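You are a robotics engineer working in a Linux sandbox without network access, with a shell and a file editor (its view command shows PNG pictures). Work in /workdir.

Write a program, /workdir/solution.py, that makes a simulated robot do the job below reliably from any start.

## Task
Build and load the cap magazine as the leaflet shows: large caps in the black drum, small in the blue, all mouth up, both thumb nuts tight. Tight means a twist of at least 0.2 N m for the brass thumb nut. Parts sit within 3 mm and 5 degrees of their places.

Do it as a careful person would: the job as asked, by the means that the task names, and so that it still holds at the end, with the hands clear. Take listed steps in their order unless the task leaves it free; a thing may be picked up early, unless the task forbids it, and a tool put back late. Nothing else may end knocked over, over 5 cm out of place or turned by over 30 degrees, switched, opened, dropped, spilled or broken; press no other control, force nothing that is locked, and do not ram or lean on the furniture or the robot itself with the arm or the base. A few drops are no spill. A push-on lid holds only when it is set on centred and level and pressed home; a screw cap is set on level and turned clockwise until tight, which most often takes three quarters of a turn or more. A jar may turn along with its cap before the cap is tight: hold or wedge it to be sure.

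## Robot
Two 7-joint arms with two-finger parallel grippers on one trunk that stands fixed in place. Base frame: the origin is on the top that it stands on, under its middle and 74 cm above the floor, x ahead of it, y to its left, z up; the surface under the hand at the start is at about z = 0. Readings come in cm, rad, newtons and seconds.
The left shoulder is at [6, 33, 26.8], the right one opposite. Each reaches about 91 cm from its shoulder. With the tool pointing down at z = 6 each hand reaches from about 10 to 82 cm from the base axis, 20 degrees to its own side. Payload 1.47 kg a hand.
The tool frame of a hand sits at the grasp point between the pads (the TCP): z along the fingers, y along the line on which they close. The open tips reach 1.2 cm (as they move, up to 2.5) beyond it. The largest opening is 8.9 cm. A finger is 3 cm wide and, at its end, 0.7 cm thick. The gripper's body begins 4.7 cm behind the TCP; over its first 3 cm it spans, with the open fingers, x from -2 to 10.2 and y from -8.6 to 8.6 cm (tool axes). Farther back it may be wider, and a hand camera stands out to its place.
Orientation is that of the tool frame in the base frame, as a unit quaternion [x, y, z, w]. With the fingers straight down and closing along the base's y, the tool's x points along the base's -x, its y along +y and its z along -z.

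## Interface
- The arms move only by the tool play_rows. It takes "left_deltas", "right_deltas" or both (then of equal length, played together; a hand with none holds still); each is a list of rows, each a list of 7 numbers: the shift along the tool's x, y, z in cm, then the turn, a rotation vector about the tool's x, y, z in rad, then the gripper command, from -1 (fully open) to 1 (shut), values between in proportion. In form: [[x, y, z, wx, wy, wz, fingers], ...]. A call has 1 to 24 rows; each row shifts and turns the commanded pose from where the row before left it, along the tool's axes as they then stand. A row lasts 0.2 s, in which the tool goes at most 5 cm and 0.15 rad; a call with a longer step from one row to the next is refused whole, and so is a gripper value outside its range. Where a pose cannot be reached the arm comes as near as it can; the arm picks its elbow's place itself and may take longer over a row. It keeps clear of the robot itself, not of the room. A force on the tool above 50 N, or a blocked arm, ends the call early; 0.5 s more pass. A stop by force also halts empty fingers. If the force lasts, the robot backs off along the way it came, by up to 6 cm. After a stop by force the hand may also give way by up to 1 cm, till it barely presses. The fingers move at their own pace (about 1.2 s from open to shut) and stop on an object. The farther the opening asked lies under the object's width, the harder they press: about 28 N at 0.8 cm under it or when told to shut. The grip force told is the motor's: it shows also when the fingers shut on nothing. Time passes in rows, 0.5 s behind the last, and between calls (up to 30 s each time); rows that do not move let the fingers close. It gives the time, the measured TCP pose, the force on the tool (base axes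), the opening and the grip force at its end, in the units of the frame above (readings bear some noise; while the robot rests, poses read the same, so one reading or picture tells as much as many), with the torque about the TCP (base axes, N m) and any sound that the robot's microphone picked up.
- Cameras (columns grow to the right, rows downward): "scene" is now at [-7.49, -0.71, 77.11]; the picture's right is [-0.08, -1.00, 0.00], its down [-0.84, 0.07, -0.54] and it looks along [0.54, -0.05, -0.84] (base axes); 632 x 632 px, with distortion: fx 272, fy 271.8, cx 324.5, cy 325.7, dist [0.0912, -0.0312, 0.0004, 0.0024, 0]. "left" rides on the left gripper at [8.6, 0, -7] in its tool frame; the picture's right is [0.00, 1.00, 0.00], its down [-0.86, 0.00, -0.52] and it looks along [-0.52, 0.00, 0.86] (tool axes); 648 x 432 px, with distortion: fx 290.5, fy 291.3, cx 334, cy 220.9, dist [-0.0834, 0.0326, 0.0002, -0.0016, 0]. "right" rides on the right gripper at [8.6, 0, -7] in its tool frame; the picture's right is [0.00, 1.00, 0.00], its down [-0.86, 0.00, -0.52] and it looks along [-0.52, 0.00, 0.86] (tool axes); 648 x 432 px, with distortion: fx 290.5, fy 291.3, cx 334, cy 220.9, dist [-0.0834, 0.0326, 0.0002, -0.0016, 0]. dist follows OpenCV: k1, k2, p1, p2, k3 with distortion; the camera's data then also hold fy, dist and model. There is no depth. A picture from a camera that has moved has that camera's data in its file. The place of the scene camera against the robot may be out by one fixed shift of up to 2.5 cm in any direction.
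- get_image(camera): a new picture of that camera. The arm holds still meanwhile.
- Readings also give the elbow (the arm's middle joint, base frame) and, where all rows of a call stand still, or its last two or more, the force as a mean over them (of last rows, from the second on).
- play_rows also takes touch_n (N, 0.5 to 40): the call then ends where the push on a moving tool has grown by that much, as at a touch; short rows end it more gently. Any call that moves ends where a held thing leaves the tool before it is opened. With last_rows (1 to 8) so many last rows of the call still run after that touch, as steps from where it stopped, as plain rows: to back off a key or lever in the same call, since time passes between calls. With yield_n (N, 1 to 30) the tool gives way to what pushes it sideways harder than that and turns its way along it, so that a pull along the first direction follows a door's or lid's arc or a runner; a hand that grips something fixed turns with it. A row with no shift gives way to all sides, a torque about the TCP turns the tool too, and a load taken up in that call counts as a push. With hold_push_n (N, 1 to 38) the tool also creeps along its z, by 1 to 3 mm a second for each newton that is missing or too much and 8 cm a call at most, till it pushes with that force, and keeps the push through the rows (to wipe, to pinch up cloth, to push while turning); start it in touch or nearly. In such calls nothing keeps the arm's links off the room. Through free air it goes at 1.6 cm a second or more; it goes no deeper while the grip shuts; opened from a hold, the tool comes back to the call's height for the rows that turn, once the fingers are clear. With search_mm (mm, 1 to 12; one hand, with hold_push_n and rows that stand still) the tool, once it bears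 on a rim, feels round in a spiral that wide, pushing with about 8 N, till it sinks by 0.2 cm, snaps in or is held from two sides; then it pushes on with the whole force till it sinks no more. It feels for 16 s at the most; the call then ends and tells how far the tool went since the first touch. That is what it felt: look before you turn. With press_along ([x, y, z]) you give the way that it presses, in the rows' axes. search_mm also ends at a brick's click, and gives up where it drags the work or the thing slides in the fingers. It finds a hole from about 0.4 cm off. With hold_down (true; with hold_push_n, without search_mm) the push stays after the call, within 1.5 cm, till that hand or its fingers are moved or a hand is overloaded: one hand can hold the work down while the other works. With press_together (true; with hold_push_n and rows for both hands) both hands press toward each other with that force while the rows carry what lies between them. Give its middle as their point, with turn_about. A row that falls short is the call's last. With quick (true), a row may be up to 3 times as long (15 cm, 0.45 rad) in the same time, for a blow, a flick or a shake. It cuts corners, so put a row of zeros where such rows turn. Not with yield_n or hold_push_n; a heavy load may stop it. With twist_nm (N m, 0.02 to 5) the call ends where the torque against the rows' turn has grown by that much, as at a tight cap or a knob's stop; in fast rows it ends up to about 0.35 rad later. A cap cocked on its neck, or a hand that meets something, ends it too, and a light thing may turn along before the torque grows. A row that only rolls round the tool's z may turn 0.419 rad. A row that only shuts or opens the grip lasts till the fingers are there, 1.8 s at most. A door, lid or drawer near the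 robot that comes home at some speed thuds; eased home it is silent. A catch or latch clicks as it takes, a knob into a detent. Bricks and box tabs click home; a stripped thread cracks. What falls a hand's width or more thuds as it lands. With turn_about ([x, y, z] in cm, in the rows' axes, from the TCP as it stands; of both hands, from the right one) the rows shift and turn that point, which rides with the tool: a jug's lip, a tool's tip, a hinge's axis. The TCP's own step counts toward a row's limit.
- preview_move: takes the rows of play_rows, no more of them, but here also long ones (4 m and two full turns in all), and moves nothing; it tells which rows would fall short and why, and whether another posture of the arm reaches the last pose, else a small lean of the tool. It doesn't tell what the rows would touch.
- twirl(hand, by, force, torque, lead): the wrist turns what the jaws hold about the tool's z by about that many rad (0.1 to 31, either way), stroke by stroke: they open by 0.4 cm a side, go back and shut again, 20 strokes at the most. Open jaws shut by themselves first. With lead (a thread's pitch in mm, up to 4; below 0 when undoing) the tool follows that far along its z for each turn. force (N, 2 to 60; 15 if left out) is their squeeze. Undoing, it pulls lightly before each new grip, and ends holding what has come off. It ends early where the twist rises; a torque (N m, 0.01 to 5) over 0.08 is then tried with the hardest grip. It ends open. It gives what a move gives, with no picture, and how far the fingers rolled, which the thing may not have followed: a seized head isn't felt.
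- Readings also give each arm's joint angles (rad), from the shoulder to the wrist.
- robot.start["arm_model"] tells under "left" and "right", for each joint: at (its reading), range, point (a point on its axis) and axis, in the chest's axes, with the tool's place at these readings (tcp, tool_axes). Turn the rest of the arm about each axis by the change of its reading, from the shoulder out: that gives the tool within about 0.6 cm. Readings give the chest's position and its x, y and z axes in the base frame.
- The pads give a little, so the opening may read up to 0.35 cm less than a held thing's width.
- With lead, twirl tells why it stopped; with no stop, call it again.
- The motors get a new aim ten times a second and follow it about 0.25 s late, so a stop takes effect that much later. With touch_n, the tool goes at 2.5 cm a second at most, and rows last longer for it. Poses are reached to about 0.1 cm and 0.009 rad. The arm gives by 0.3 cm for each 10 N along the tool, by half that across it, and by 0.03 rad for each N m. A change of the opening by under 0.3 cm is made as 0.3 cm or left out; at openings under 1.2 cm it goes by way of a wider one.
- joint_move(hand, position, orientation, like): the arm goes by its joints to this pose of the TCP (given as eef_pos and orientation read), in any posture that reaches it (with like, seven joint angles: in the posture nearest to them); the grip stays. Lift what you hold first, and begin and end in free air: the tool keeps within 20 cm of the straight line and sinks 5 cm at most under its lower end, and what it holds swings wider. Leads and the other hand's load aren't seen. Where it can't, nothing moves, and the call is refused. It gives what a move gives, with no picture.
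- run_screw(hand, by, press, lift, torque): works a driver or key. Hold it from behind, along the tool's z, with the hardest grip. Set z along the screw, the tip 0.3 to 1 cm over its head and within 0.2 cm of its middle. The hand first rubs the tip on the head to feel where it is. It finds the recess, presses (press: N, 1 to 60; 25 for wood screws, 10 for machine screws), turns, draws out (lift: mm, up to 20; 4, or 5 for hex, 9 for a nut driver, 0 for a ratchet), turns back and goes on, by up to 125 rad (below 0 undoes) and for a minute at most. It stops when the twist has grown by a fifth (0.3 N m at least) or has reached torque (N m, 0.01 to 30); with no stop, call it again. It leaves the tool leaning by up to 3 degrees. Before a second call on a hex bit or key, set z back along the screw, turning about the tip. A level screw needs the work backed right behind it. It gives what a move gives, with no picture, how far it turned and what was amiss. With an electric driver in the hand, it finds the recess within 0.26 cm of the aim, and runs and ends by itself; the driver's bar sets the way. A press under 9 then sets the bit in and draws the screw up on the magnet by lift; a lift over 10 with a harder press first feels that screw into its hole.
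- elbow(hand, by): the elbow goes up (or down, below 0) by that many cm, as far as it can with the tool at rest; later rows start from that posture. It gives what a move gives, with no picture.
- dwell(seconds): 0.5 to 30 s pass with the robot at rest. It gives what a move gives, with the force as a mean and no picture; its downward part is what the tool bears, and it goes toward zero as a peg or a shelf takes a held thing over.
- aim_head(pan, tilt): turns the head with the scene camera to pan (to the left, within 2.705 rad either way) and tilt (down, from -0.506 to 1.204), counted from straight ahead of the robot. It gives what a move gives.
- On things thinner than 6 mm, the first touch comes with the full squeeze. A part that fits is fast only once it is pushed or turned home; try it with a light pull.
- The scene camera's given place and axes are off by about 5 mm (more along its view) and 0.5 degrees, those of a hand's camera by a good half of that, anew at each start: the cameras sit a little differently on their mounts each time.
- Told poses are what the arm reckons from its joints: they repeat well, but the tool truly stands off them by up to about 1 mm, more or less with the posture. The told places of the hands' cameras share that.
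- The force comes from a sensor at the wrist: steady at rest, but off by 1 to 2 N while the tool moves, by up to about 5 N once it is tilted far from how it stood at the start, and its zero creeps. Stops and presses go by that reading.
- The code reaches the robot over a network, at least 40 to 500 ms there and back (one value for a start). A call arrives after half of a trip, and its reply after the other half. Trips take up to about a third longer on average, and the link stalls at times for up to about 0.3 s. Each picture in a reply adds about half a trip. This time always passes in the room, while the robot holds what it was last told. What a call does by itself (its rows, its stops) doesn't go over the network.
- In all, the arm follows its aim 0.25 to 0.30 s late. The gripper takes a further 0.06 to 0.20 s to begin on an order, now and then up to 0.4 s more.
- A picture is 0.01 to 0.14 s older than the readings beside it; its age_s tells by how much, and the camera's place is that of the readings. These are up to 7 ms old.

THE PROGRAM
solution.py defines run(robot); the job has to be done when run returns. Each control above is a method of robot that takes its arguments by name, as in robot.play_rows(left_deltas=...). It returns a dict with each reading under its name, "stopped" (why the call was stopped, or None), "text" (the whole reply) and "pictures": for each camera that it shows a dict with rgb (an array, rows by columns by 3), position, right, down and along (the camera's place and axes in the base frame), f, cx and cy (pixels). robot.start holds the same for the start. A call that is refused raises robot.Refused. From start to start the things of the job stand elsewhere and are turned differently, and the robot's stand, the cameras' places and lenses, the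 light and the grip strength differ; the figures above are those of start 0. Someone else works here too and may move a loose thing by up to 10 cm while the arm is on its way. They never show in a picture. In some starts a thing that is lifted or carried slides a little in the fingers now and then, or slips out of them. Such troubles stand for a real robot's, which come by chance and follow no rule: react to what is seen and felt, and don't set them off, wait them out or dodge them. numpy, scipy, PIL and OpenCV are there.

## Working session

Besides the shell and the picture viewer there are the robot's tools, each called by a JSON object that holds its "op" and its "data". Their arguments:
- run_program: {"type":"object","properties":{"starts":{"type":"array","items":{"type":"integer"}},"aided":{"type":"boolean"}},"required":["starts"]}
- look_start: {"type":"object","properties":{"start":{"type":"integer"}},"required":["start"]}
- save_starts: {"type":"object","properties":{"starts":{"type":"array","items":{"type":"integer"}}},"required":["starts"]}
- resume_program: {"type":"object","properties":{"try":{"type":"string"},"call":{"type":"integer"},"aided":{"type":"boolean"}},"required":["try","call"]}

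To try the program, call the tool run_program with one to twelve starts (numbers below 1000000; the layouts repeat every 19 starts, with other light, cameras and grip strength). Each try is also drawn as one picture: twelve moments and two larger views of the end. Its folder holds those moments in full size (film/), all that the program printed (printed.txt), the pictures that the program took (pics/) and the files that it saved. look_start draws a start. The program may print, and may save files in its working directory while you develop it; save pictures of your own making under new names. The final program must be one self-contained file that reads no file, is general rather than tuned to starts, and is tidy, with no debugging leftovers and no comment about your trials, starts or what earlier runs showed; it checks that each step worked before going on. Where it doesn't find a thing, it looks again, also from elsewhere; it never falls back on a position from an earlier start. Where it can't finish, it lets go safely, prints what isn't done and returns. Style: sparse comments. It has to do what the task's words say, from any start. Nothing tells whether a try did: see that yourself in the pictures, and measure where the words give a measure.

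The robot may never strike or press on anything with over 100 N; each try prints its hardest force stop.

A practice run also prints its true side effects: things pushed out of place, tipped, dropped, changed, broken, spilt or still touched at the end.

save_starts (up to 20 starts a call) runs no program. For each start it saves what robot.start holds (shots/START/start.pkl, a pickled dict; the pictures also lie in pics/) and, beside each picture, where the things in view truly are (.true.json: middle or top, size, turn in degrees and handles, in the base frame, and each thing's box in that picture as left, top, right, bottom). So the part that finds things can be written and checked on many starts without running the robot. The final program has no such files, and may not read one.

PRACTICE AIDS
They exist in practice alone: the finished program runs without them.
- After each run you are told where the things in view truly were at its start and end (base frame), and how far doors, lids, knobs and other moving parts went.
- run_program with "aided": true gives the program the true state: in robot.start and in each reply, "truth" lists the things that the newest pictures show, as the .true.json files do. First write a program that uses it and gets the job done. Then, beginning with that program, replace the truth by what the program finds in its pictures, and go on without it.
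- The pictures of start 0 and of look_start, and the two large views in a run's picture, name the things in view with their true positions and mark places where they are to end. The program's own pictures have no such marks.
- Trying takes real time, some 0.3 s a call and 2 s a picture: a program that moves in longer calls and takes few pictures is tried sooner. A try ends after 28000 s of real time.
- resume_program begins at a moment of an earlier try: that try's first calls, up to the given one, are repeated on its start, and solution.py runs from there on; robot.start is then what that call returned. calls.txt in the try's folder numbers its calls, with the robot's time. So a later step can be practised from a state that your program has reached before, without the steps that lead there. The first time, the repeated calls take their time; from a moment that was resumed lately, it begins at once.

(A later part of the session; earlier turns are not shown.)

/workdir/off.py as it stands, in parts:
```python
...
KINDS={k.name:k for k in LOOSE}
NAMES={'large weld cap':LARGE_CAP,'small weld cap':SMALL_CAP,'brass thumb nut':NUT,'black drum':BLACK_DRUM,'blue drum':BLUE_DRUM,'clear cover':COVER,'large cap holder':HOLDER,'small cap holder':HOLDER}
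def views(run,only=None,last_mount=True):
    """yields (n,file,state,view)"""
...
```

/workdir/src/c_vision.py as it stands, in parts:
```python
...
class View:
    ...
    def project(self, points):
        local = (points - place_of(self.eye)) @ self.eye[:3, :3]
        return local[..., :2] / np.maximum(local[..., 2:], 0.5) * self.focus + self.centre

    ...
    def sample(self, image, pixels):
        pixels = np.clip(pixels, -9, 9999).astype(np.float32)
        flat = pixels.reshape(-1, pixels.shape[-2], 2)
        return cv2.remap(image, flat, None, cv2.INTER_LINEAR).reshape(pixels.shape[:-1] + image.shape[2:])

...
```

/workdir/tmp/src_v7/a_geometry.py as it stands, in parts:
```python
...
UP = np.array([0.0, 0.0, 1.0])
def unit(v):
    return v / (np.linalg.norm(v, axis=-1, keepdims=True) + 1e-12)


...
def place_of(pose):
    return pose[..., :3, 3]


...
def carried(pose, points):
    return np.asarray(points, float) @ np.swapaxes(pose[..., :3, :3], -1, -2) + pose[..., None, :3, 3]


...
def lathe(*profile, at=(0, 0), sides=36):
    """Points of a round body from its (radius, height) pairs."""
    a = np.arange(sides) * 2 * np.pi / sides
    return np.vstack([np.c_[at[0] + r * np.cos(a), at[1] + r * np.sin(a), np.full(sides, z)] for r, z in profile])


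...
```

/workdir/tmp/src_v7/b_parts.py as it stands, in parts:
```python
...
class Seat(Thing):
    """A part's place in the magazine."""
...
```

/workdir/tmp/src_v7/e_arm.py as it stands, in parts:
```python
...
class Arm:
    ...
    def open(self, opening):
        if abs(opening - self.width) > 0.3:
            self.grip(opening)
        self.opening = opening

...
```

```bash
cd /workdir && grep -n "does not go" runs/035_start100/log.txt | head -3; awk '/does not go/{c++} {a[NR]=$0} END{}' runs/035_start100/log.txt; n=$(grep -n "does not go" runs/035_start100/log.txt | head -1 | cut -d: -f1); sed -n "$((n-60)),$((n+3))p" runs/035_start100/log.txt | sed -e 's/q=\[[^]]*\]//' | cut -c1-200
```

```text
303:  TROUBLE in advance: the large cap does not go into its place
338:  TROUBLE in advance: the large cap does not go into its place
373:  TROUBLE in advance: the large cap does not go into its place
[147] t=318.8 play_rows r n=1  [ 44.57 -26.32   3.63] yaw -60.2 tilt 31.5 w=1.53 gf=18.3 F=[0.2, -0.2, 0.8]   
[148] t=320.5 play_rows r n=1  [ 44.56 -26.32   3.63] yaw -60.1 tilt 31.3 w=2.49 gf=0.0 F=[0.2, 0.1, 0.6]   
[149] t=322.5 play_rows r n=4  [ 44.5  -26.26   8.35] yaw -60.0 tilt 31.5 w=2.49 gf=0.0 F=[0.3, -0.2, 1.0]   
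  steadied TRUE large weld cap d=[ 0.04 -0.03  0.  ] dyaw 0.0 tilt 0
[150] t=324.7 joint_move r n=0  [ 44.81 -26.68   5.34] yaw -150.1 tilt 0.2 w=2.49 gf=0.2 F=[0.2, -0.3, 0.1]   
[151] preview every row is in reach
[152] t=327.0 play_rows r n=5 {'touch_n': 5} [ 44.79 -26.58   3.25] yaw -149.9 tilt 0.3 w=2.49 gf=0.1 F=[0.0, 0.2, -0.2]   
[153] t=329.1 play_rows r n=1  [ 44.78 -26.58   3.27] yaw -149.9 tilt 0.4 w=1.53 gf=18.9 F=[0.4, 0.5, 0.0]   
[154] t=330.7 play_rows r n=3  [ 44.7  -26.58   7.49] yaw -149.9 tilt 0.3 w=1.53 gf=18.9 F=[0.1, -0.1, -0.1]   
[155] t=334.2 play_rows r n=11  [35.03 -0.97  8.12] yaw -105.0 tilt 0.3 w=1.53 gf=18.6 F=[0.0, -0.1, 0.0]   
[156] picture right
  held large cap fit shift [0. 0. 0.] 0.0 TRUE large weld cap d=[0.08 0.01 0.05] dyaw 0.0 tilt 0
[157] t=336.5 play_rows r n=2 {'touch_n': 5} [34.88 -0.97  6.38] yaw -104.4 tilt 0.4 w=1.53 gf=18.3 F=[0.2, 0.3, -0.1]   
[158] t=338.2 play_rows r n=4 {'touch_n': 5} [34.95 -0.97  5.46] yaw -104.9 tilt 0.4 w=1.53 gf=18.9 F=[0.4, 0.2, -0.3]   
[159] t=339.8 play_rows r n=1  [34.93 -0.98  5.45] yaw -104.9 tilt 0.4 w=2.49 gf=0.0 F=[0.6, 0.2, -0.1]   
[160] t=341.5 play_rows r n=4  [34.94 -0.91 10.16] yaw -104.9 tilt 0.4 w=2.49 gf=0.0 F=[0.0, 0.6, -0.1]   
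[161] picture right
  confirm True ['TRUE large weld cap d=[-0.06 -0.01  0.  ] dyaw 0.0 tilt 0'] []
=== fill large cap [38.07  0.82  1.7 ] yaw -29.9 tilt 0.0
  plan large cap [26.43  1.44  1.  ] ('right', np.float64(3.18), '[26.43  1.44  3.31] yaw 180.0 tilt 0.0', '')
  plan large cap [25.3  4.7  0.8] ('right', np.float64(11.01), '[25.41  3.91  2.66] yaw -82.4 tilt 0.0', 'RESCUE w 1.60')
  plan large cap [18.34 -4.25  1.  ] ('right', np.float64(1.45), '[18.34 -4.25  3.31] yaw -45.0 tilt 0.0', '')
[162] t=346.4 joint_move r n=0  [18.33 -4.27  7.5 ] yaw -45.0 tilt 0.2 w=2.49 gf=0.1 F=[0.2, 0.3, 0.1]   
[163] picture right
  absorb: [0, 0, 1, 2, 2, 5, 6] odd [] unseen 272
  examine large cap [18.27 -4.2   0.  ] yaw -0.0 tilt 0.0 0.73 moved 0.08 TRUE large weld cap d=[ 0.03 -0.    0.  ] dyaw 0.0 tilt 0
  plan large cap [18.27 -4.2   1.  ] ('right', np.float64(1.17), '[18.27 -4.2   3.31] yaw -45.0 tilt 0.0', '')
[164] t=349.0 play_rows r n=2  [18.25 -4.18  5.3 ] yaw -44.9 tilt 0.3 w=2.49 gf=0.0 F=[0.1, 0.8, 0.3]   
[165] preview every row is in reach
[166] t=351.1 play_rows r n=4 {'touch_n': 5} [18.36 -4.11  3.31] yaw -45.0 tilt 0.3 w=2.49 gf=0.1 F=[-0.1, 0.1, -0.1]   
[167] t=353.2 play_rows r n=1  [18.36 -4.09  3.34] yaw -45.0 tilt 0.3 w=1.56 gf=17.3 F=[0.2, 0.4, 0.2]   
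[168] t=354.7 play_rows r n=3  [18.33 -4.09  7.45] yaw -45.0 tilt 0.3 w=1.56 gf=18.0 F=[0.3, 0.5, -0.4]   
[169] t=357.8 play_rows r n=9  [38.19  0.84  8.24] yaw -44.9 tilt 0.0 w=1.56 gf=17.7 F=[-0.1, -0.1, 0.0]   
[170] t=358.9 play_rows r n=1  [38.11  0.56  9.01] yaw -44.9 tilt 0.0 w=1.56 gf=17.3 F=[0.3, 0.6, -0.4]   
[171] t=360.4 play_rows r n=1  [38.11  0.57  9.01] yaw -44.9 tilt 0.0 w=3.27 gf=0.1 F=[0.1, 0.3, -0.1]   
[172] t=362.4 play_rows r n=5  [38.11  0.57  9.01] yaw -44.9 tilt 0.0 w=3.27 gf=0.0 F=[0.4, 0.4, -0.1]   
[173] picture right
  DROPPING large cap [-0.08 -0.26  0.79] False ODD [('large', [3.1, 3.8, 2.7], 6)]
  TROUBLE in advance: scripted drop
[174] t=364.2 play_rows r n=1  [38.11  0.57  9.01] yaw -44.9 tilt 0.0 w=3.27 gf=0.0 F=[0.4, 0.3, -0.2]   
  plan large cap [26.43  1.44  1.  ] ('right', np.float64(1.69), '[26.43  1.44  3.31] yaw -0.0 tilt 0.0', '')
[175] t=366.0 play_rows r n=1  [38.11  0.57  9.  ] yaw -44.9 tilt 0.0 w=2.61 gf=0.0 F=[0.1, 0.6, -0.1]   
[176] t=367.5 play_rows r n=2  [38.06  0.64 10.52] yaw -44.9 tilt 0.0 w=2.61 gf=0.0 F=[0.4, 0.6, -0.1]   
[177] t=369.2 joint_move r n=0  [26.44  1.45 10.53] yaw -0.1 tilt 0.3 w=2.61 gf=0.1 F=[0.8, 0.4, 0.1]   
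[178] t=370.5 play_rows r n=2  [26.46  1.49  7.49] yaw 0.2 tilt 0.3 w=2.61 gf=0.1 F=[0.2, 0.3, 0.1]   
[179] picture right
  absorb: [0, 0, 1, 2, 2, 4, 6] odd [] unseen 240
  examine large cap [26.43  1.45  0.  ] yaw -0.0 tilt 0.0 0.78 moved 0.01 TRUE large weld cap d=[ 0.07 -0.05  0.  ] dyaw 0.0 tilt 0
  plan large cap [26.43  1.45  1.  ] ('right', np.float64(1.48), '[26.43  1.45  3.31] yaw -0.0 tilt 0.0', '')
[180] t=373.2 play_rows r n=2  [26.39  1.45  5.32] yaw -0.2 tilt 0.2 w=2.61 gf=0.1 F=[0.1, 0.4, 0.2]   
[181] preview every row is in reach
[182] t=375.6 play_rows r n=5 {'touch_n': 5} [26.51  1.48  3.28] yaw 0.2 tilt 0.5 w=2.61 gf=0.1 F=[0.2, 0.5, -0.1]   
[183] t=377.6 play_rows r n=1  [26.51  1.48  3.3 ] yaw 0.2 tilt 0.5 w=1.56 gf=18.4 F=[0.0, 0.6, 0.1]   
[184] t=379.1 play_rows r n=3  [26.46  1.52  7.55] yaw 0.2 tilt 0.5 w=1.56 gf=18.6 F=[0.1, 0.2, -0.2]   
[185] t=382.1 play_rows r n=9  [38.24  0.76  8.12] yaw -44.7 tilt 0.3 w=1.56 gf=19.3 F=[0.2, 0.3, -0.2]   
[186] picture right
  held large cap fit shift [0. 0. 0.] 0.0 TRUE large weld cap d=[ 0.03  0.02 -0.02] dyaw 0.0 tilt 1
[187] t=384.7 play_rows r n=2 {'touch_n': 5} [38.11  0.82  6.72] yaw -44.7 tilt 0.6 w=1.56 gf=19.1 F=[0.2, 0.6, 1.1]  STOP stopped in row 2 (right hand): the force on the tool changed by as much as wa
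[188] t=386.2 play_rows r n=6 {'touch_n': 5} [38.14  0.81  6.72] yaw -44.7 tilt 0.6 w=1.56 gf=18.5 F=[-0.1, 0.3, 0.8]  STOP stopped in row 3 (right hand): the force on the tool changed by as much as w
[189] t=403.9 play_rows r n=1 {'hold_push_n': 8, 'search_mm': 4} [38.04  0.7   6.61] yaw -46.4 tilt 0.7 w=1.56 gf=18.4 F=[3.2, -1.2, 7.9]   {'the right tool went since the first touch': [-0.13, -0.13,
  TROUBLE in advance: the large cap does not go into its place
[190] t=405.4 play_rows r n=2  [37.68  0.68  7.6 ] yaw -44.9 tilt 0.5 w=1.56 gf=18.4 F=[-0.4, 1.2, -0.4]   
  free place 0.008003933130461459 [20.94 -2.51 -0.06] yaw -30.2 tilt 0.0
[191] t=409.0 play_rows r n=8  [21.03 -2.55  7.42] yaw -30.1 tilt 0.7 w=1.56 gf=19.1 F=[0.1, 0.0, 0.0]   
```

```bash
cd /workdir && cat > tmp/s1.py <<'EOF'
# dataset of seat views: crops + features
import sys; sys.path.insert(0,'/workdir')
from off import *
import os
OUT=[]
for run in sys.argv[2:]:
  for d in sorted(glob.glob(f'runs/{run}*')):
    name=d[5:]
    last=None
    for n,f,s,v in views(name):
        if not s.get('seats') or not s['truth']: continue
        seats=[Seat(KINDS[k],p,mouth=m,filled=fl) for k,p,m,fl in s['seats']]
        if not (seats[0].filled and seats[1].filled) or seats[14].filled: continue
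        caps=[t for t in s['truth'] if 'weld' in t['name']]
        for i,seat in enumerate(seats[2:14]):
            top=place_of(seat.pose)+seat.kind.height*UP; ray=top-place_of(v.eye)
            if np.linalg.norm(ray)>36 or ray@v.eye[:3,2]<3: continue
            ring=v.project(carried(seat.pose,lathe((seat.kind.radius*1.1,seat.kind.height))))
            if v.sample(v.open,ring).mean()<.6: continue
            near=[t for t in caps if np.linalg.norm((np.array(t['centre'])-seat.middle)[:2])<1.3 and t['centre'][2]>2.3 and t['centre'][2]<4.6]
            if not near: lab='empty'; t=None
            else:
                t=min(near,key=lambda t:np.linalg.norm(np.array(t['centre'])-seat.middle))
                lab='good' if t['tilt']<=15 and t['centre'][2]<2.95 and NAMES[t['name']] is seat.kind else 'odd'
            OUT.append(dict(run=name,n=n,i=i+2,lab=lab,t=t,load=bool(s.get('load')),filled=seat.filled,dist=np.linalg.norm(ray),slant=np.linalg.norm(unit(ray)[:2])))
pickle.dump(OUT,open(sys.argv[1],'wb'))
import collections; print(collections.Counter(o['lab'] for o in OUT))
EOF
time python tmp/s1.py tmp/s1.pkl 035
```

```text
Counter({'good': 4272, 'empty': 2768, 'odd': 281})
real	1m8.130s
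user	1m6.890s
sys	0m5.842s
```

```bash
cd /workdir && for s in 101 105 106 111 112; do echo == $s; grep -v "^\[" runs/035_start$s/log.txt | grep "confirm" | tail -6 | cut -c1-170; done; grep -v "^\[.*\(play_rows\|joint_move\|preview\)" runs/035_start106/log.txt | grep -A42 "DROPPING large cap \[ *-0.93" | cut -c1-190
```

```text
== 101
  confirm True ['TRUE small weld cap d=[ 0.01 -0.05  0.  ] dyaw 0.0 tilt 0'] []
  confirm True ['TRUE small weld cap d=[-0.02 -0.08  0.  ] dyaw 0.0 tilt 0'] []
  confirm False ['TRUE large weld cap d=[0.06 0.02 0.  ] dyaw 0.0 tilt 0'] [0, 0, 8, 3, 0, 0, 101, 0, 0, 0, 0, 0, 0, 0, 0, 0]
  confirm True ['TRUE small weld cap d=[ 0.04 -0.05  0.  ] dyaw 0.0 tilt 0'] []
  confirm True ['TRUE large weld cap d=[0.06 0.02 0.  ] dyaw 0.0 tilt 0'] [0, 0, 8, 3, 0, 0, 101, 0, 0, 0, 0, 0, 0, 0, 0, 0]
  confirm True ['TRUE large weld cap d=[ 0.06 -0.08  0.  ] dyaw 0.0 tilt 0'] [0, 0, 2, 2, 0, 0, 103, 0, 0, 0, 0, 0, 0, 0, 0, 0]
== 105
  confirm True ['TRUE large weld cap d=[-0.04  0.01  0.  ] dyaw 0.0 tilt 0'] [0, 0, 180, 0, 0, 0, 0, 0, 0, 0, 0, 0, 0, 0, 0, 0]
  confirm True ['TRUE large weld cap d=[-0.04  0.01  0.  ] dyaw 0.0 tilt 0'] [0, 0, 180, 0, 0, 0, 0, 0, 0, 0, 0, 0, 0, 0, 0, 0]
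  confirm True ['TRUE large weld cap d=[-0.04  0.01  0.  ] dyaw 0.0 tilt 0'] [0, 0, 180, 0, 0, 0, 0, 0, 0, 0, 0, 0, 0, 0, 0, 0]
  confirm True ['TRUE large weld cap d=[-0.04  0.01  0.  ] dyaw 0.0 tilt 0'] [0, 0, 180, 0, 0, 0, 0, 0, 0, 0, 0, 0, 0, 0, 0, 0]
  confirm True ['TRUE large weld cap d=[-0.04  0.01  0.  ] dyaw 0.0 tilt 0'] [0, 0, 180, 0, 0, 0, 0, 0, 0, 0, 0, 0, 0, 0, 0, 0]
  confirm True ['TRUE large weld cap d=[-0.04  0.01  0.  ] dyaw 0.0 tilt 0'] [0, 0, 180, 0, 0, 0, 0, 0, 0, 0, 0, 0, 0, 0, 0, 0]
== 106
  confirm True ['TRUE large weld cap d=[ 0.06 -0.1   0.  ] dyaw 0.0 tilt 0'] []
  confirm True ['TRUE large weld cap d=[ 0.08 -0.    0.  ] dyaw 0.0 tilt 0'] []
  confirm True ['TRUE small weld cap d=[-0.01 -0.    0.  ] dyaw 0.0 tilt 0'] []
  confirm True ['TRUE small weld cap d=[-0.03 -0.1   0.  ] dyaw 0.0 tilt 0'] []
  confirm True ['TRUE small weld cap d=[ 0.01 -0.01  0.  ] dyaw 0.0 tilt 0'] []
  confirm True ['TRUE small weld cap d=[-0.09  0.09  0.  ] dyaw 0.0 tilt 0'] []
== 111
  confirm True ['TRUE large weld cap d=[-0.03  0.03  0.  ] dyaw 0.0 tilt 0'] [0, 0, 0, 0, 0, 13, 0, 0, 0, 0, 0, 0, 0, 0, 0, 0]
  confirm True ['TRUE large weld cap d=[-0.03  0.03  0.  ] dyaw 0.0 tilt 0'] [0, 0, 0, 0, 0, 9, 0, 0, 0, 0, 0, 0, 0, 0, 0, 0]
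  confirm True ['TRUE large weld cap d=[-0.03  0.03  0.  ] dyaw 0.0 tilt 0'] [0, 0, 0, 0, 0, 14, 0, 0, 0, 0, 0, 0, 0, 0, 0, 0]
  confirm True ['TRUE large weld cap d=[-0.03  0.03  0.  ] dyaw 0.0 tilt 0'] [0, 0, 0, 0, 0, 8, 0, 0, 0, 0, 0, 0, 0, 0, 0, 0]
  confirm True ['TRUE large weld cap d=[-0.03  0.03  0.  ] dyaw 0.0 tilt 0'] [0, 0, 0, 0, 0, 9, 0, 0, 0, 0, 0, 0, 0, 0, 0, 0]
  confirm True ['TRUE large weld cap d=[-0.03  0.03  0.  ] dyaw 0.0 tilt 0'] [0, 0, 0, 0, 0, 10, 0, 0, 0, 0, 0, 0, 0, 0, 0, 0]
== 112
  confirm True ['TRUE small weld cap d=[0.04 0.1  0.  ] dyaw 0.0 tilt 0'] []
  confirm True ['TRUE small weld cap d=[0.07 0.01 0.  ] dyaw 0.0 tilt 0'] []
  confirm True ['TRUE small weld cap d=[0.16 0.   0.  ] dyaw 0.0 tilt 0'] []
  confirm False ['TRUE large weld cap d=[0.06 0.   0.  ] dyaw 0.0 tilt 0'] [0, 0, 0, 90, 0, 0, 0, 0, 0, 0, 0, 0, 120, 0, 0, 0]
  confirm True ['TRUE large weld cap d=[-0.02  0.01  0.  ] dyaw 0.0 tilt 0'] []
  confirm True ['TRUE large weld cap d=[0.06 0.   0.  ] dyaw 0.0 tilt 0'] [0, 0, 0, 0, 0, 0, 0, 0, 0, 0, 0, 0, 120, 0, 0, 0]
  DROPPING large cap [-0.93 -4.16  0.31] False ODD [('large', [3.0, 3.6, 2.7], 13), ('large', [11.6, 19.3, 0.8], 90)]
  TROUBLE in advance: scripted drop
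[203] picture right
  absorb: [0, 0, 1, 2, 2, 3, 6] odd [('large cap', [46.6, 16.4, 0.8], 0.0, 0.78), ('large cap', [36.2, -0.2, 3.8], -1.0, 0.42)] unseen 389
  plan large cap [36.22 -0.25  3.8 ] ('right', np.float64(15.38), '[36.41  0.08  6.42] yaw -120.0 tilt 31.5', 'RESCUE w 1.60')
[206] picture right
  absorb: [0, 0, 1, 2, 2, 3, 6] odd [('large cap', [46.6, 16.4, 0.8], 0.0, 0.78), ('large cap', [36.2, -0.2, 3.8], -1.0, 0.0)] unseen 350
  examine large cap [36.22 -0.55  4.8 ] yaw -0.0 tilt 0.0 0.77 moved 0.0 TRUE large weld cap d=[0.28 0.35 0.1 ] dyaw 0.0 tilt 0
  plan large cap [36.22 -0.55  3.8 ] ('right', np.float64(13.17), '[36.58 -0.45  5.92] yaw -165.0 tilt 31.5', 'RESCUE w 1.60')
[208] picture right
  absorb: [0, 0, 1, 2, 2, 3, 7] odd [('large cap', [46.6, 16.4, 0.8], 0.0, 0.78), ('large cap', [36.2, -0.5, 3.8], -1.0, 0.0), ('small cap', [25.6, 7.3, 0.7], 0.0, np.float64(0.39))] unseen 
  TROUBLE in examine: the large cap is not where it was
[211] picture right
  absorb: [0, 0, 1, 2, 2, 3, 7] odd [('large cap', [46.6, 16.4, 0.8], 0.0, 0.78), ('small cap', [25.6, 7.3, 0.7], 0.0, np.float64(0.39)), ('large cap', [36.3, -0.2, 3.8], -1.0, 0.26)] unseen
  plan large cap [36.3  -0.16  3.8 ] ('right', np.float64(16.06), '[36.4   0.21  5.92] yaw -105.0 tilt 31.5', 'RESCUE w 1.60')
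[214] picture right
  absorb: [0, 0, 1, 2, 2, 3, 7] odd [('large cap', [46.6, 16.4, 0.8], 0.0, 0.78), ('small cap', [25.6, 7.3, 0.7], 0.0, np.float64(0.39)), ('large cap', [36.3, -1.2, 3.8], -1.0, 0.3)] unseen 
  examine large cap [36.29 -1.1   4.8 ] yaw -0.0 tilt 0.0 0.78 moved 0.94 TRUE large weld cap d=[0.21 0.9  0.1 ] dyaw 0.0 tilt 0
  plan large cap [36.29 -1.1   3.8 ] ('right', np.float64(12.85), '[35.62 -0.92  5.89] yaw -15.0 tilt 40.1', 'RESCUE w 1.60')
[216] picture right
  absorb: [0, 0, 1, 2, 2, 4, 7] odd [('large cap', [46.6, 16.4, 0.8], 0.0, 0.78), ('small cap', [25.6, 7.3, 0.7], 0.0, np.float64(0.39)), ('large cap', [36.3, -1.1, 3.8], -1.0, 0.0), ('large
  TROUBLE in examine: the large cap is not where it was
  plan large cap [43.87 -2.02  1.25] ('right', np.float64(9.99), '[44.56 -1.63  3.11] yaw -150.8 tilt 0.0', 'RESCUE w 1.60')
[219] picture right
  absorb: [0, 0, 1, 2, 2, 2, 7] odd [('large cap', [46.6, 16.4, 0.8], 0.0, 0.78), ('small cap', [25.3, 7.3, 0.7], 0.0, np.float64(0.44))] unseen 391
  TROUBLE in examine: the large cap is not where it was
[222] picture right
  absorb: [0, 0, 1, 2, 2, 2, 7] odd [('small cap', [25.3, 7.3, 0.7], 0.0, np.float64(0.44)), ('large cap', [46.6, 16.4, 0.8], 0.0, np.float64(0.82))] unseen 379
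[224] picture right
  absorb: [0, 0, 1, 2, 2, 3, 6] odd [('large cap', [46.6, 16.4, 0.8], 0.0, np.float64(0.82)), ('large cap', [36.6, -0.2, 3.8], -1.0, 0.4)] unseen 418
  plan large cap [36.62 -0.16  3.8 ] ('right', np.float64(13.64), '[36.25 -0.06  5.92] yaw -15.0 tilt 31.5', 'RESCUE w 1.60')
[227] picture right
  absorb: [0, 0, 1, 2, 2, 4, 6] odd [('large cap', [36.6, -0.2, 3.8], -1.0, 0.0), ('large cap', [46.6, 16.3, 0.8], 0.0, 0.84), ('large cap', [39.4, -1.3, 2.4], -1.0, 0.33)] unseen 378
  examine large cap [36.99 -0.36  4.8 ] yaw -0.0 tilt 0.0 0.75 moved 0.0 TRUE large weld cap d=[-0.49  0.16  0.1 ] dyaw 0.0 tilt 0
  plan large cap [36.99 -0.36  3.8 ] ('right', np.float64(13.32), '[37.6  -0.01  5.89] yaw -150.0 tilt 40.1', 'RESCUE w 1.60')
[231] picture right
  absorb: [0, 0, 1, 2, 2, 3, 8] odd [('large cap', [37.0, -0.4, 3.8], -1.0, 0.0), ('large cap', [46.6, 16.3, 0.8], 0.0, 0.84), ('small cap', [25.2, 7.1, 0.7], 0.0, 0.32), ('small cap', [22.8
  TROUBLE in examine: the large cap is not where it was
[234] picture right
  absorb: [0, 0, 1, 2, 2, 3, 7] odd [('large cap', [46.6, 16.3, 0.8], 0.0, 0.84), ('small cap', [25.2, 7.1, 0.7], 0.0, 0.32), ('large cap', [36.2, -0.2, 3.8], -1.0, 0.41)] unseen 435
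  plan large cap [36.23 -0.24  3.8 ] ('right', np.float64(16.71), '[36.42 -0.57  6.97] yaw 120.0 tilt 31.5', 'RESCUE w 1.60')
[237] picture right
  absorb: [0, 0, 1, 2, 2, 3, 6] odd [('large cap', [36.2, -0.2, 3.8], -1.0, 0.0), ('large cap', [46.7, 16.4, 0.8], 0.0, np.float64(0.78))] unseen 411
```

```bash
cd /workdir; wc -l src/*.py; cat src/a_geometry.py src/b_parts.py
```

```text
    93 src/a_geometry.py
   113 src/b_parts.py
   169 src/c_vision.py
   289 src/d_finding.py
   291 src/e_arm.py
   178 src/f_table.py
   162 src/g_moves.py
   137 src/h_survey.py
   305 src/i_handle.py
   218 src/j_job.py
   125 src/z_dev.py
  2080 total
"""Builds and loads the cap magazine: drums, caps, cover, thumb nuts. Lengths in cm, angles in rad."""
import itertools
from collections import Counter
from contextlib import contextmanager
from dataclasses import dataclass
from functools import cached_property, partial

import cv2
import numpy as np
from scipy.optimize import least_squares
from scipy.spatial.transform import Rotation

UP = np.array([0.0, 0.0, 1.0])


def unit(v):
    return v / (np.linalg.norm(v, axis=-1, keepdims=True) + 1e-12)


def dot(a, b):
    return (a * b).sum(-1)


def cross(a, b):
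    return a[..., [1, 2, 0]] * b[..., [2, 0, 1]] - a[..., [2, 0, 1]] * b[..., [1, 2, 0]]


def wrap(angle, period=2 * np.pi):
    return (angle + period / 2) % period - period / 2


def ramp(value, low, high):
    return np.clip((value - low) / (high - low), 0, 1)


def frame(at=(0, 0, 0), turn=(0, 0, 0)):
    """Poses (4 x 4) from places and rotation vectors."""
    at, turn = np.broadcast_arrays(np.asarray(at, float), np.asarray(turn, float))
    pose = np.zeros(at.shape[:-1] + (4, 4))
    pose[..., :3, :3] = Rotation.from_rotvec(turn.reshape(-1, 3).copy()).as_matrix().reshape(at.shape + (3,))
    pose[..., :3, 3] = at
    pose[..., 3, 3] = 1
    return pose


def yawed(angle):
    return frame(turn=np.multiply.outer(angle, UP))


def pitched(angle):
    return frame(turn=np.multiply.outer(angle, (0, 1, 0)))


def raised(pose, height):
    return frame(np.multiply.outer(height, UP)) @ pose


def place_of(pose):
    return pose[..., :3, 3]


def turn_of(pose):
    return Rotation.from_matrix(pose[..., :3, :3]).as_rotvec()


def yaw_of(pose):
    return np.arctan2(-pose[..., 0, 1], pose[..., 1, 1])


def apart(a, b):
    """Distance over the table between two poses."""
    return np.linalg.norm((place_of(a) - place_of(b))[..., :2], axis=-1)


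def carried(pose, points):
    return np.asarray(points, float) @ np.swapaxes(pose[..., :3, :3], -1, -2) + pose[..., None, :3, 3]


def box(xs, ys, zs):
    return np.array(list(itertools.product(xs, ys, zs)), float)


def lathe(*profile, at=(0, 0), sides=36):
    """Points of a round body from its (radius, height) pairs."""
    a = np.arange(sides) * 2 * np.pi / sides
    return np.vstack([np.c_[at[0] + r * np.cos(a), at[1] + r * np.sin(a), np.full(sides, z)] for r, z in profile])


def slab(half_x, half_y, corner, *heights):
    """Points of a plate with round corners."""
    centres = itertools.product((corner - half_x, half_x - corner), (corner - half_y, half_y - corner))
    return np.vstack([lathe(*[(corner, z) for z in heights], at=at) for at in centres])


# The things of the job. Each has its origin in the middle of its foot.

@dataclass(frozen=True, eq=False)
class Kind:
    name: str
    tint: str
    body: np.ndarray        # the convex piece that shows in that tint
    edges: tuple            # convex outlines for a fine fit
    solids: tuple           # prisms to keep clear of: half x, half y, corner radius, top
    count: int = 1
    period: float = 0.0     # turn after which it looks the same, 0 if round
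    width: float = 0.0      # where it is gripped
    floor: float = 0.0      # height of the finger tips over its foot
    clear: float = 0.55     # least score of a fine fit
    under: tuple = ()       # inner outlines that show from below

    @property
    def height(self):
        return max(solid[3] for solid in self.solids)

    @cached_property
    def radius(self):
        return np.linalg.norm(self.body[:, :2], axis=1).max()

    @cached_property
    def shell(self):
        """Points over its foot and around its rim."""
        if not self.period:
            return self.body[::3]
        half_x, half_y, corner, top = self.solids[0]
        grid = box(np.arange(-12, 12.1, 1.5), np.arange(-12, 12.1, 1.5), (0,))
        inside = np.linalg.norm(np.maximum(abs(grid[:, :2]) - (half_x, half_y), 0), axis=1) < corner
        rim = np.unique(slab(half_x + corner, half_y + corner, corner, 0, top).round(3), axis=0)
        return np.vstack([grid[inside], rim[::3]])


BASE_TOP, DISC_TOP, POST_TOP, STUD_TOP = 1.4, 1.4, 4.1, 5.6
POST_OFFSET, POCKET_RING, NUT_FOOT, NUT_RUN = 5.6, 3.6, 4.6, 0.85
POCKETS = yawed(np.radians([90, 30, 150, -30, -150, -90])) @ frame((POCKET_RING, 0, 0))
SCREWS = box((-5.2, 5.2), (-11.6, 11.6), (BASE_TOP,))
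LABELS = box((-5.6, 5.6), (-POST_OFFSET, POST_OFFSET), (BASE_TOP,))


def cap(name, radius, height, floor):
    dome = [(radius * np.sin(a), radius * (1 - np.cos(a))) for a in (0.4, 0.8, 1.2, np.pi / 2)]
    body = lathe(*dome, (radius, height))
    return Kind(name, "copper", body, (body, lathe((0.78 * radius, height))), ((0, 0, radius, height),),
                count=6, width=2 * radius, floor=floor)


def drum(name, tint, pocket):
    body = lathe((4.9, 0), (4.9, DISC_TOP), sides=60)
    pockets = [lathe((pocket, DISC_TOP), at=at[:2]) for at in place_of(POCKETS)]
    return Kind(name, tint, body, (body, *pockets), ((0, 0, 4.9, DISC_TOP), (0, 0, 1.3, 2.6)),
                period=np.pi / 3, width=2.6, floor=1.5)


LARGE_CAP = cap("large cap", 0.8, 2.0, 0.8)
SMALL_CAP = cap("small cap", 0.65, 1.6, 0.65)
BLACK_DRUM = drum("black drum", "dark", 0.9)
BLUE_DRUM = drum("blue drum", "blue", 0.75)
KNOB = lathe((0.7, 0.5), (1.16, 1.5), (1.16, 2.95))
PANE = (slab(5.2, 11, 4, 0.4), *[lathe((1.05, 0.4), at=(0, y)) for y in (-9.15, 9.15)])
COVER = Kind("cover", "dark", KNOB, (*PANE, KNOB), ((1.2, 7, 4, 0.45), (0, 0, 1.2, 3.1)),
             period=np.pi, width=2.4, floor=1.2, clear=0.38)
NUT_BODY = lathe((0.9, 0), (1.35, 0.7), (1.35, 1.8))
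NUT = Kind("thumb nut", "brass", NUT_BODY, (NUT_BODY, lathe((0.43, 1.8))), ((0, 0, 1.35, 1.8),),
           count=2, width=2.7, floor=0.6, under=(lathe((0.43, 0)),))
HOLDER = Kind("cap holder", "white", slab(3.8, 5.8, 0.8, 0, 1.5), (), ((3, 5, 0.8, 1.5),), count=2, period=np.pi)
BASE = Kind("base", "copper", slab(6.4, 12.8, 1.2, 0, BASE_TOP), (), ((5.2, 11.6, 1.2, BASE_TOP),), period=np.pi)
POST = lathe((0.85, BASE_TOP), (0.85, POST_TOP), (0.45, STUD_TOP))
SCREW = lathe((0.47, 0.03))
LEAFLET_LEAN, LEAFLET_DEPTH, LEAFLET_TOP = 13.4, 19.3, 26.5
LEAFLET = np.vstack([box((x,), np.linspace(-21, 21, 8), (z,)) for x, z in (
    *np.outer(np.linspace(0, 1, 7), (LEAFLET_LEAN, LEAFLET_TOP)), (LEAFLET_DEPTH, 0))])
METALS = ("copper", "brass")
DRUMS = (BLACK_DRUM, BLUE_DRUM)
CAPS = (LARGE_CAP, SMALL_CAP)
POCKET_FLOORS = (1.7, 1.9)
LOOSE = (*DRUMS, COVER, HOLDER, NUT, *CAPS)


@dataclass(eq=False)
class Thing:
    kind: Kind
    pose: np.ndarray
    quality: float = 1.0
    disturbed: bool = True      # it may have been dropped or set down, and so may lean

    @property
    def middle(self):
        return carried(self.pose, [(0, 0, self.kind.height / 2)])[0]

    @property
    def bottom(self):
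        return carried(self.pose, self.kind.shell)[:, 2].min()

    @property
    def upright(self):
        return self.pose[2, 2] > 0.999

    @property
    def on_table(self):
        return self.bottom < 0.2 and (self.upright or not self.kind.period)


@dataclass(eq=False)
class Seat(Thing):
    """A part's place in the magazine."""
    mouth: float = STUD_TOP     # height at which the part's foot meets its guide
    filled: bool = False
    askew: bool = False
```

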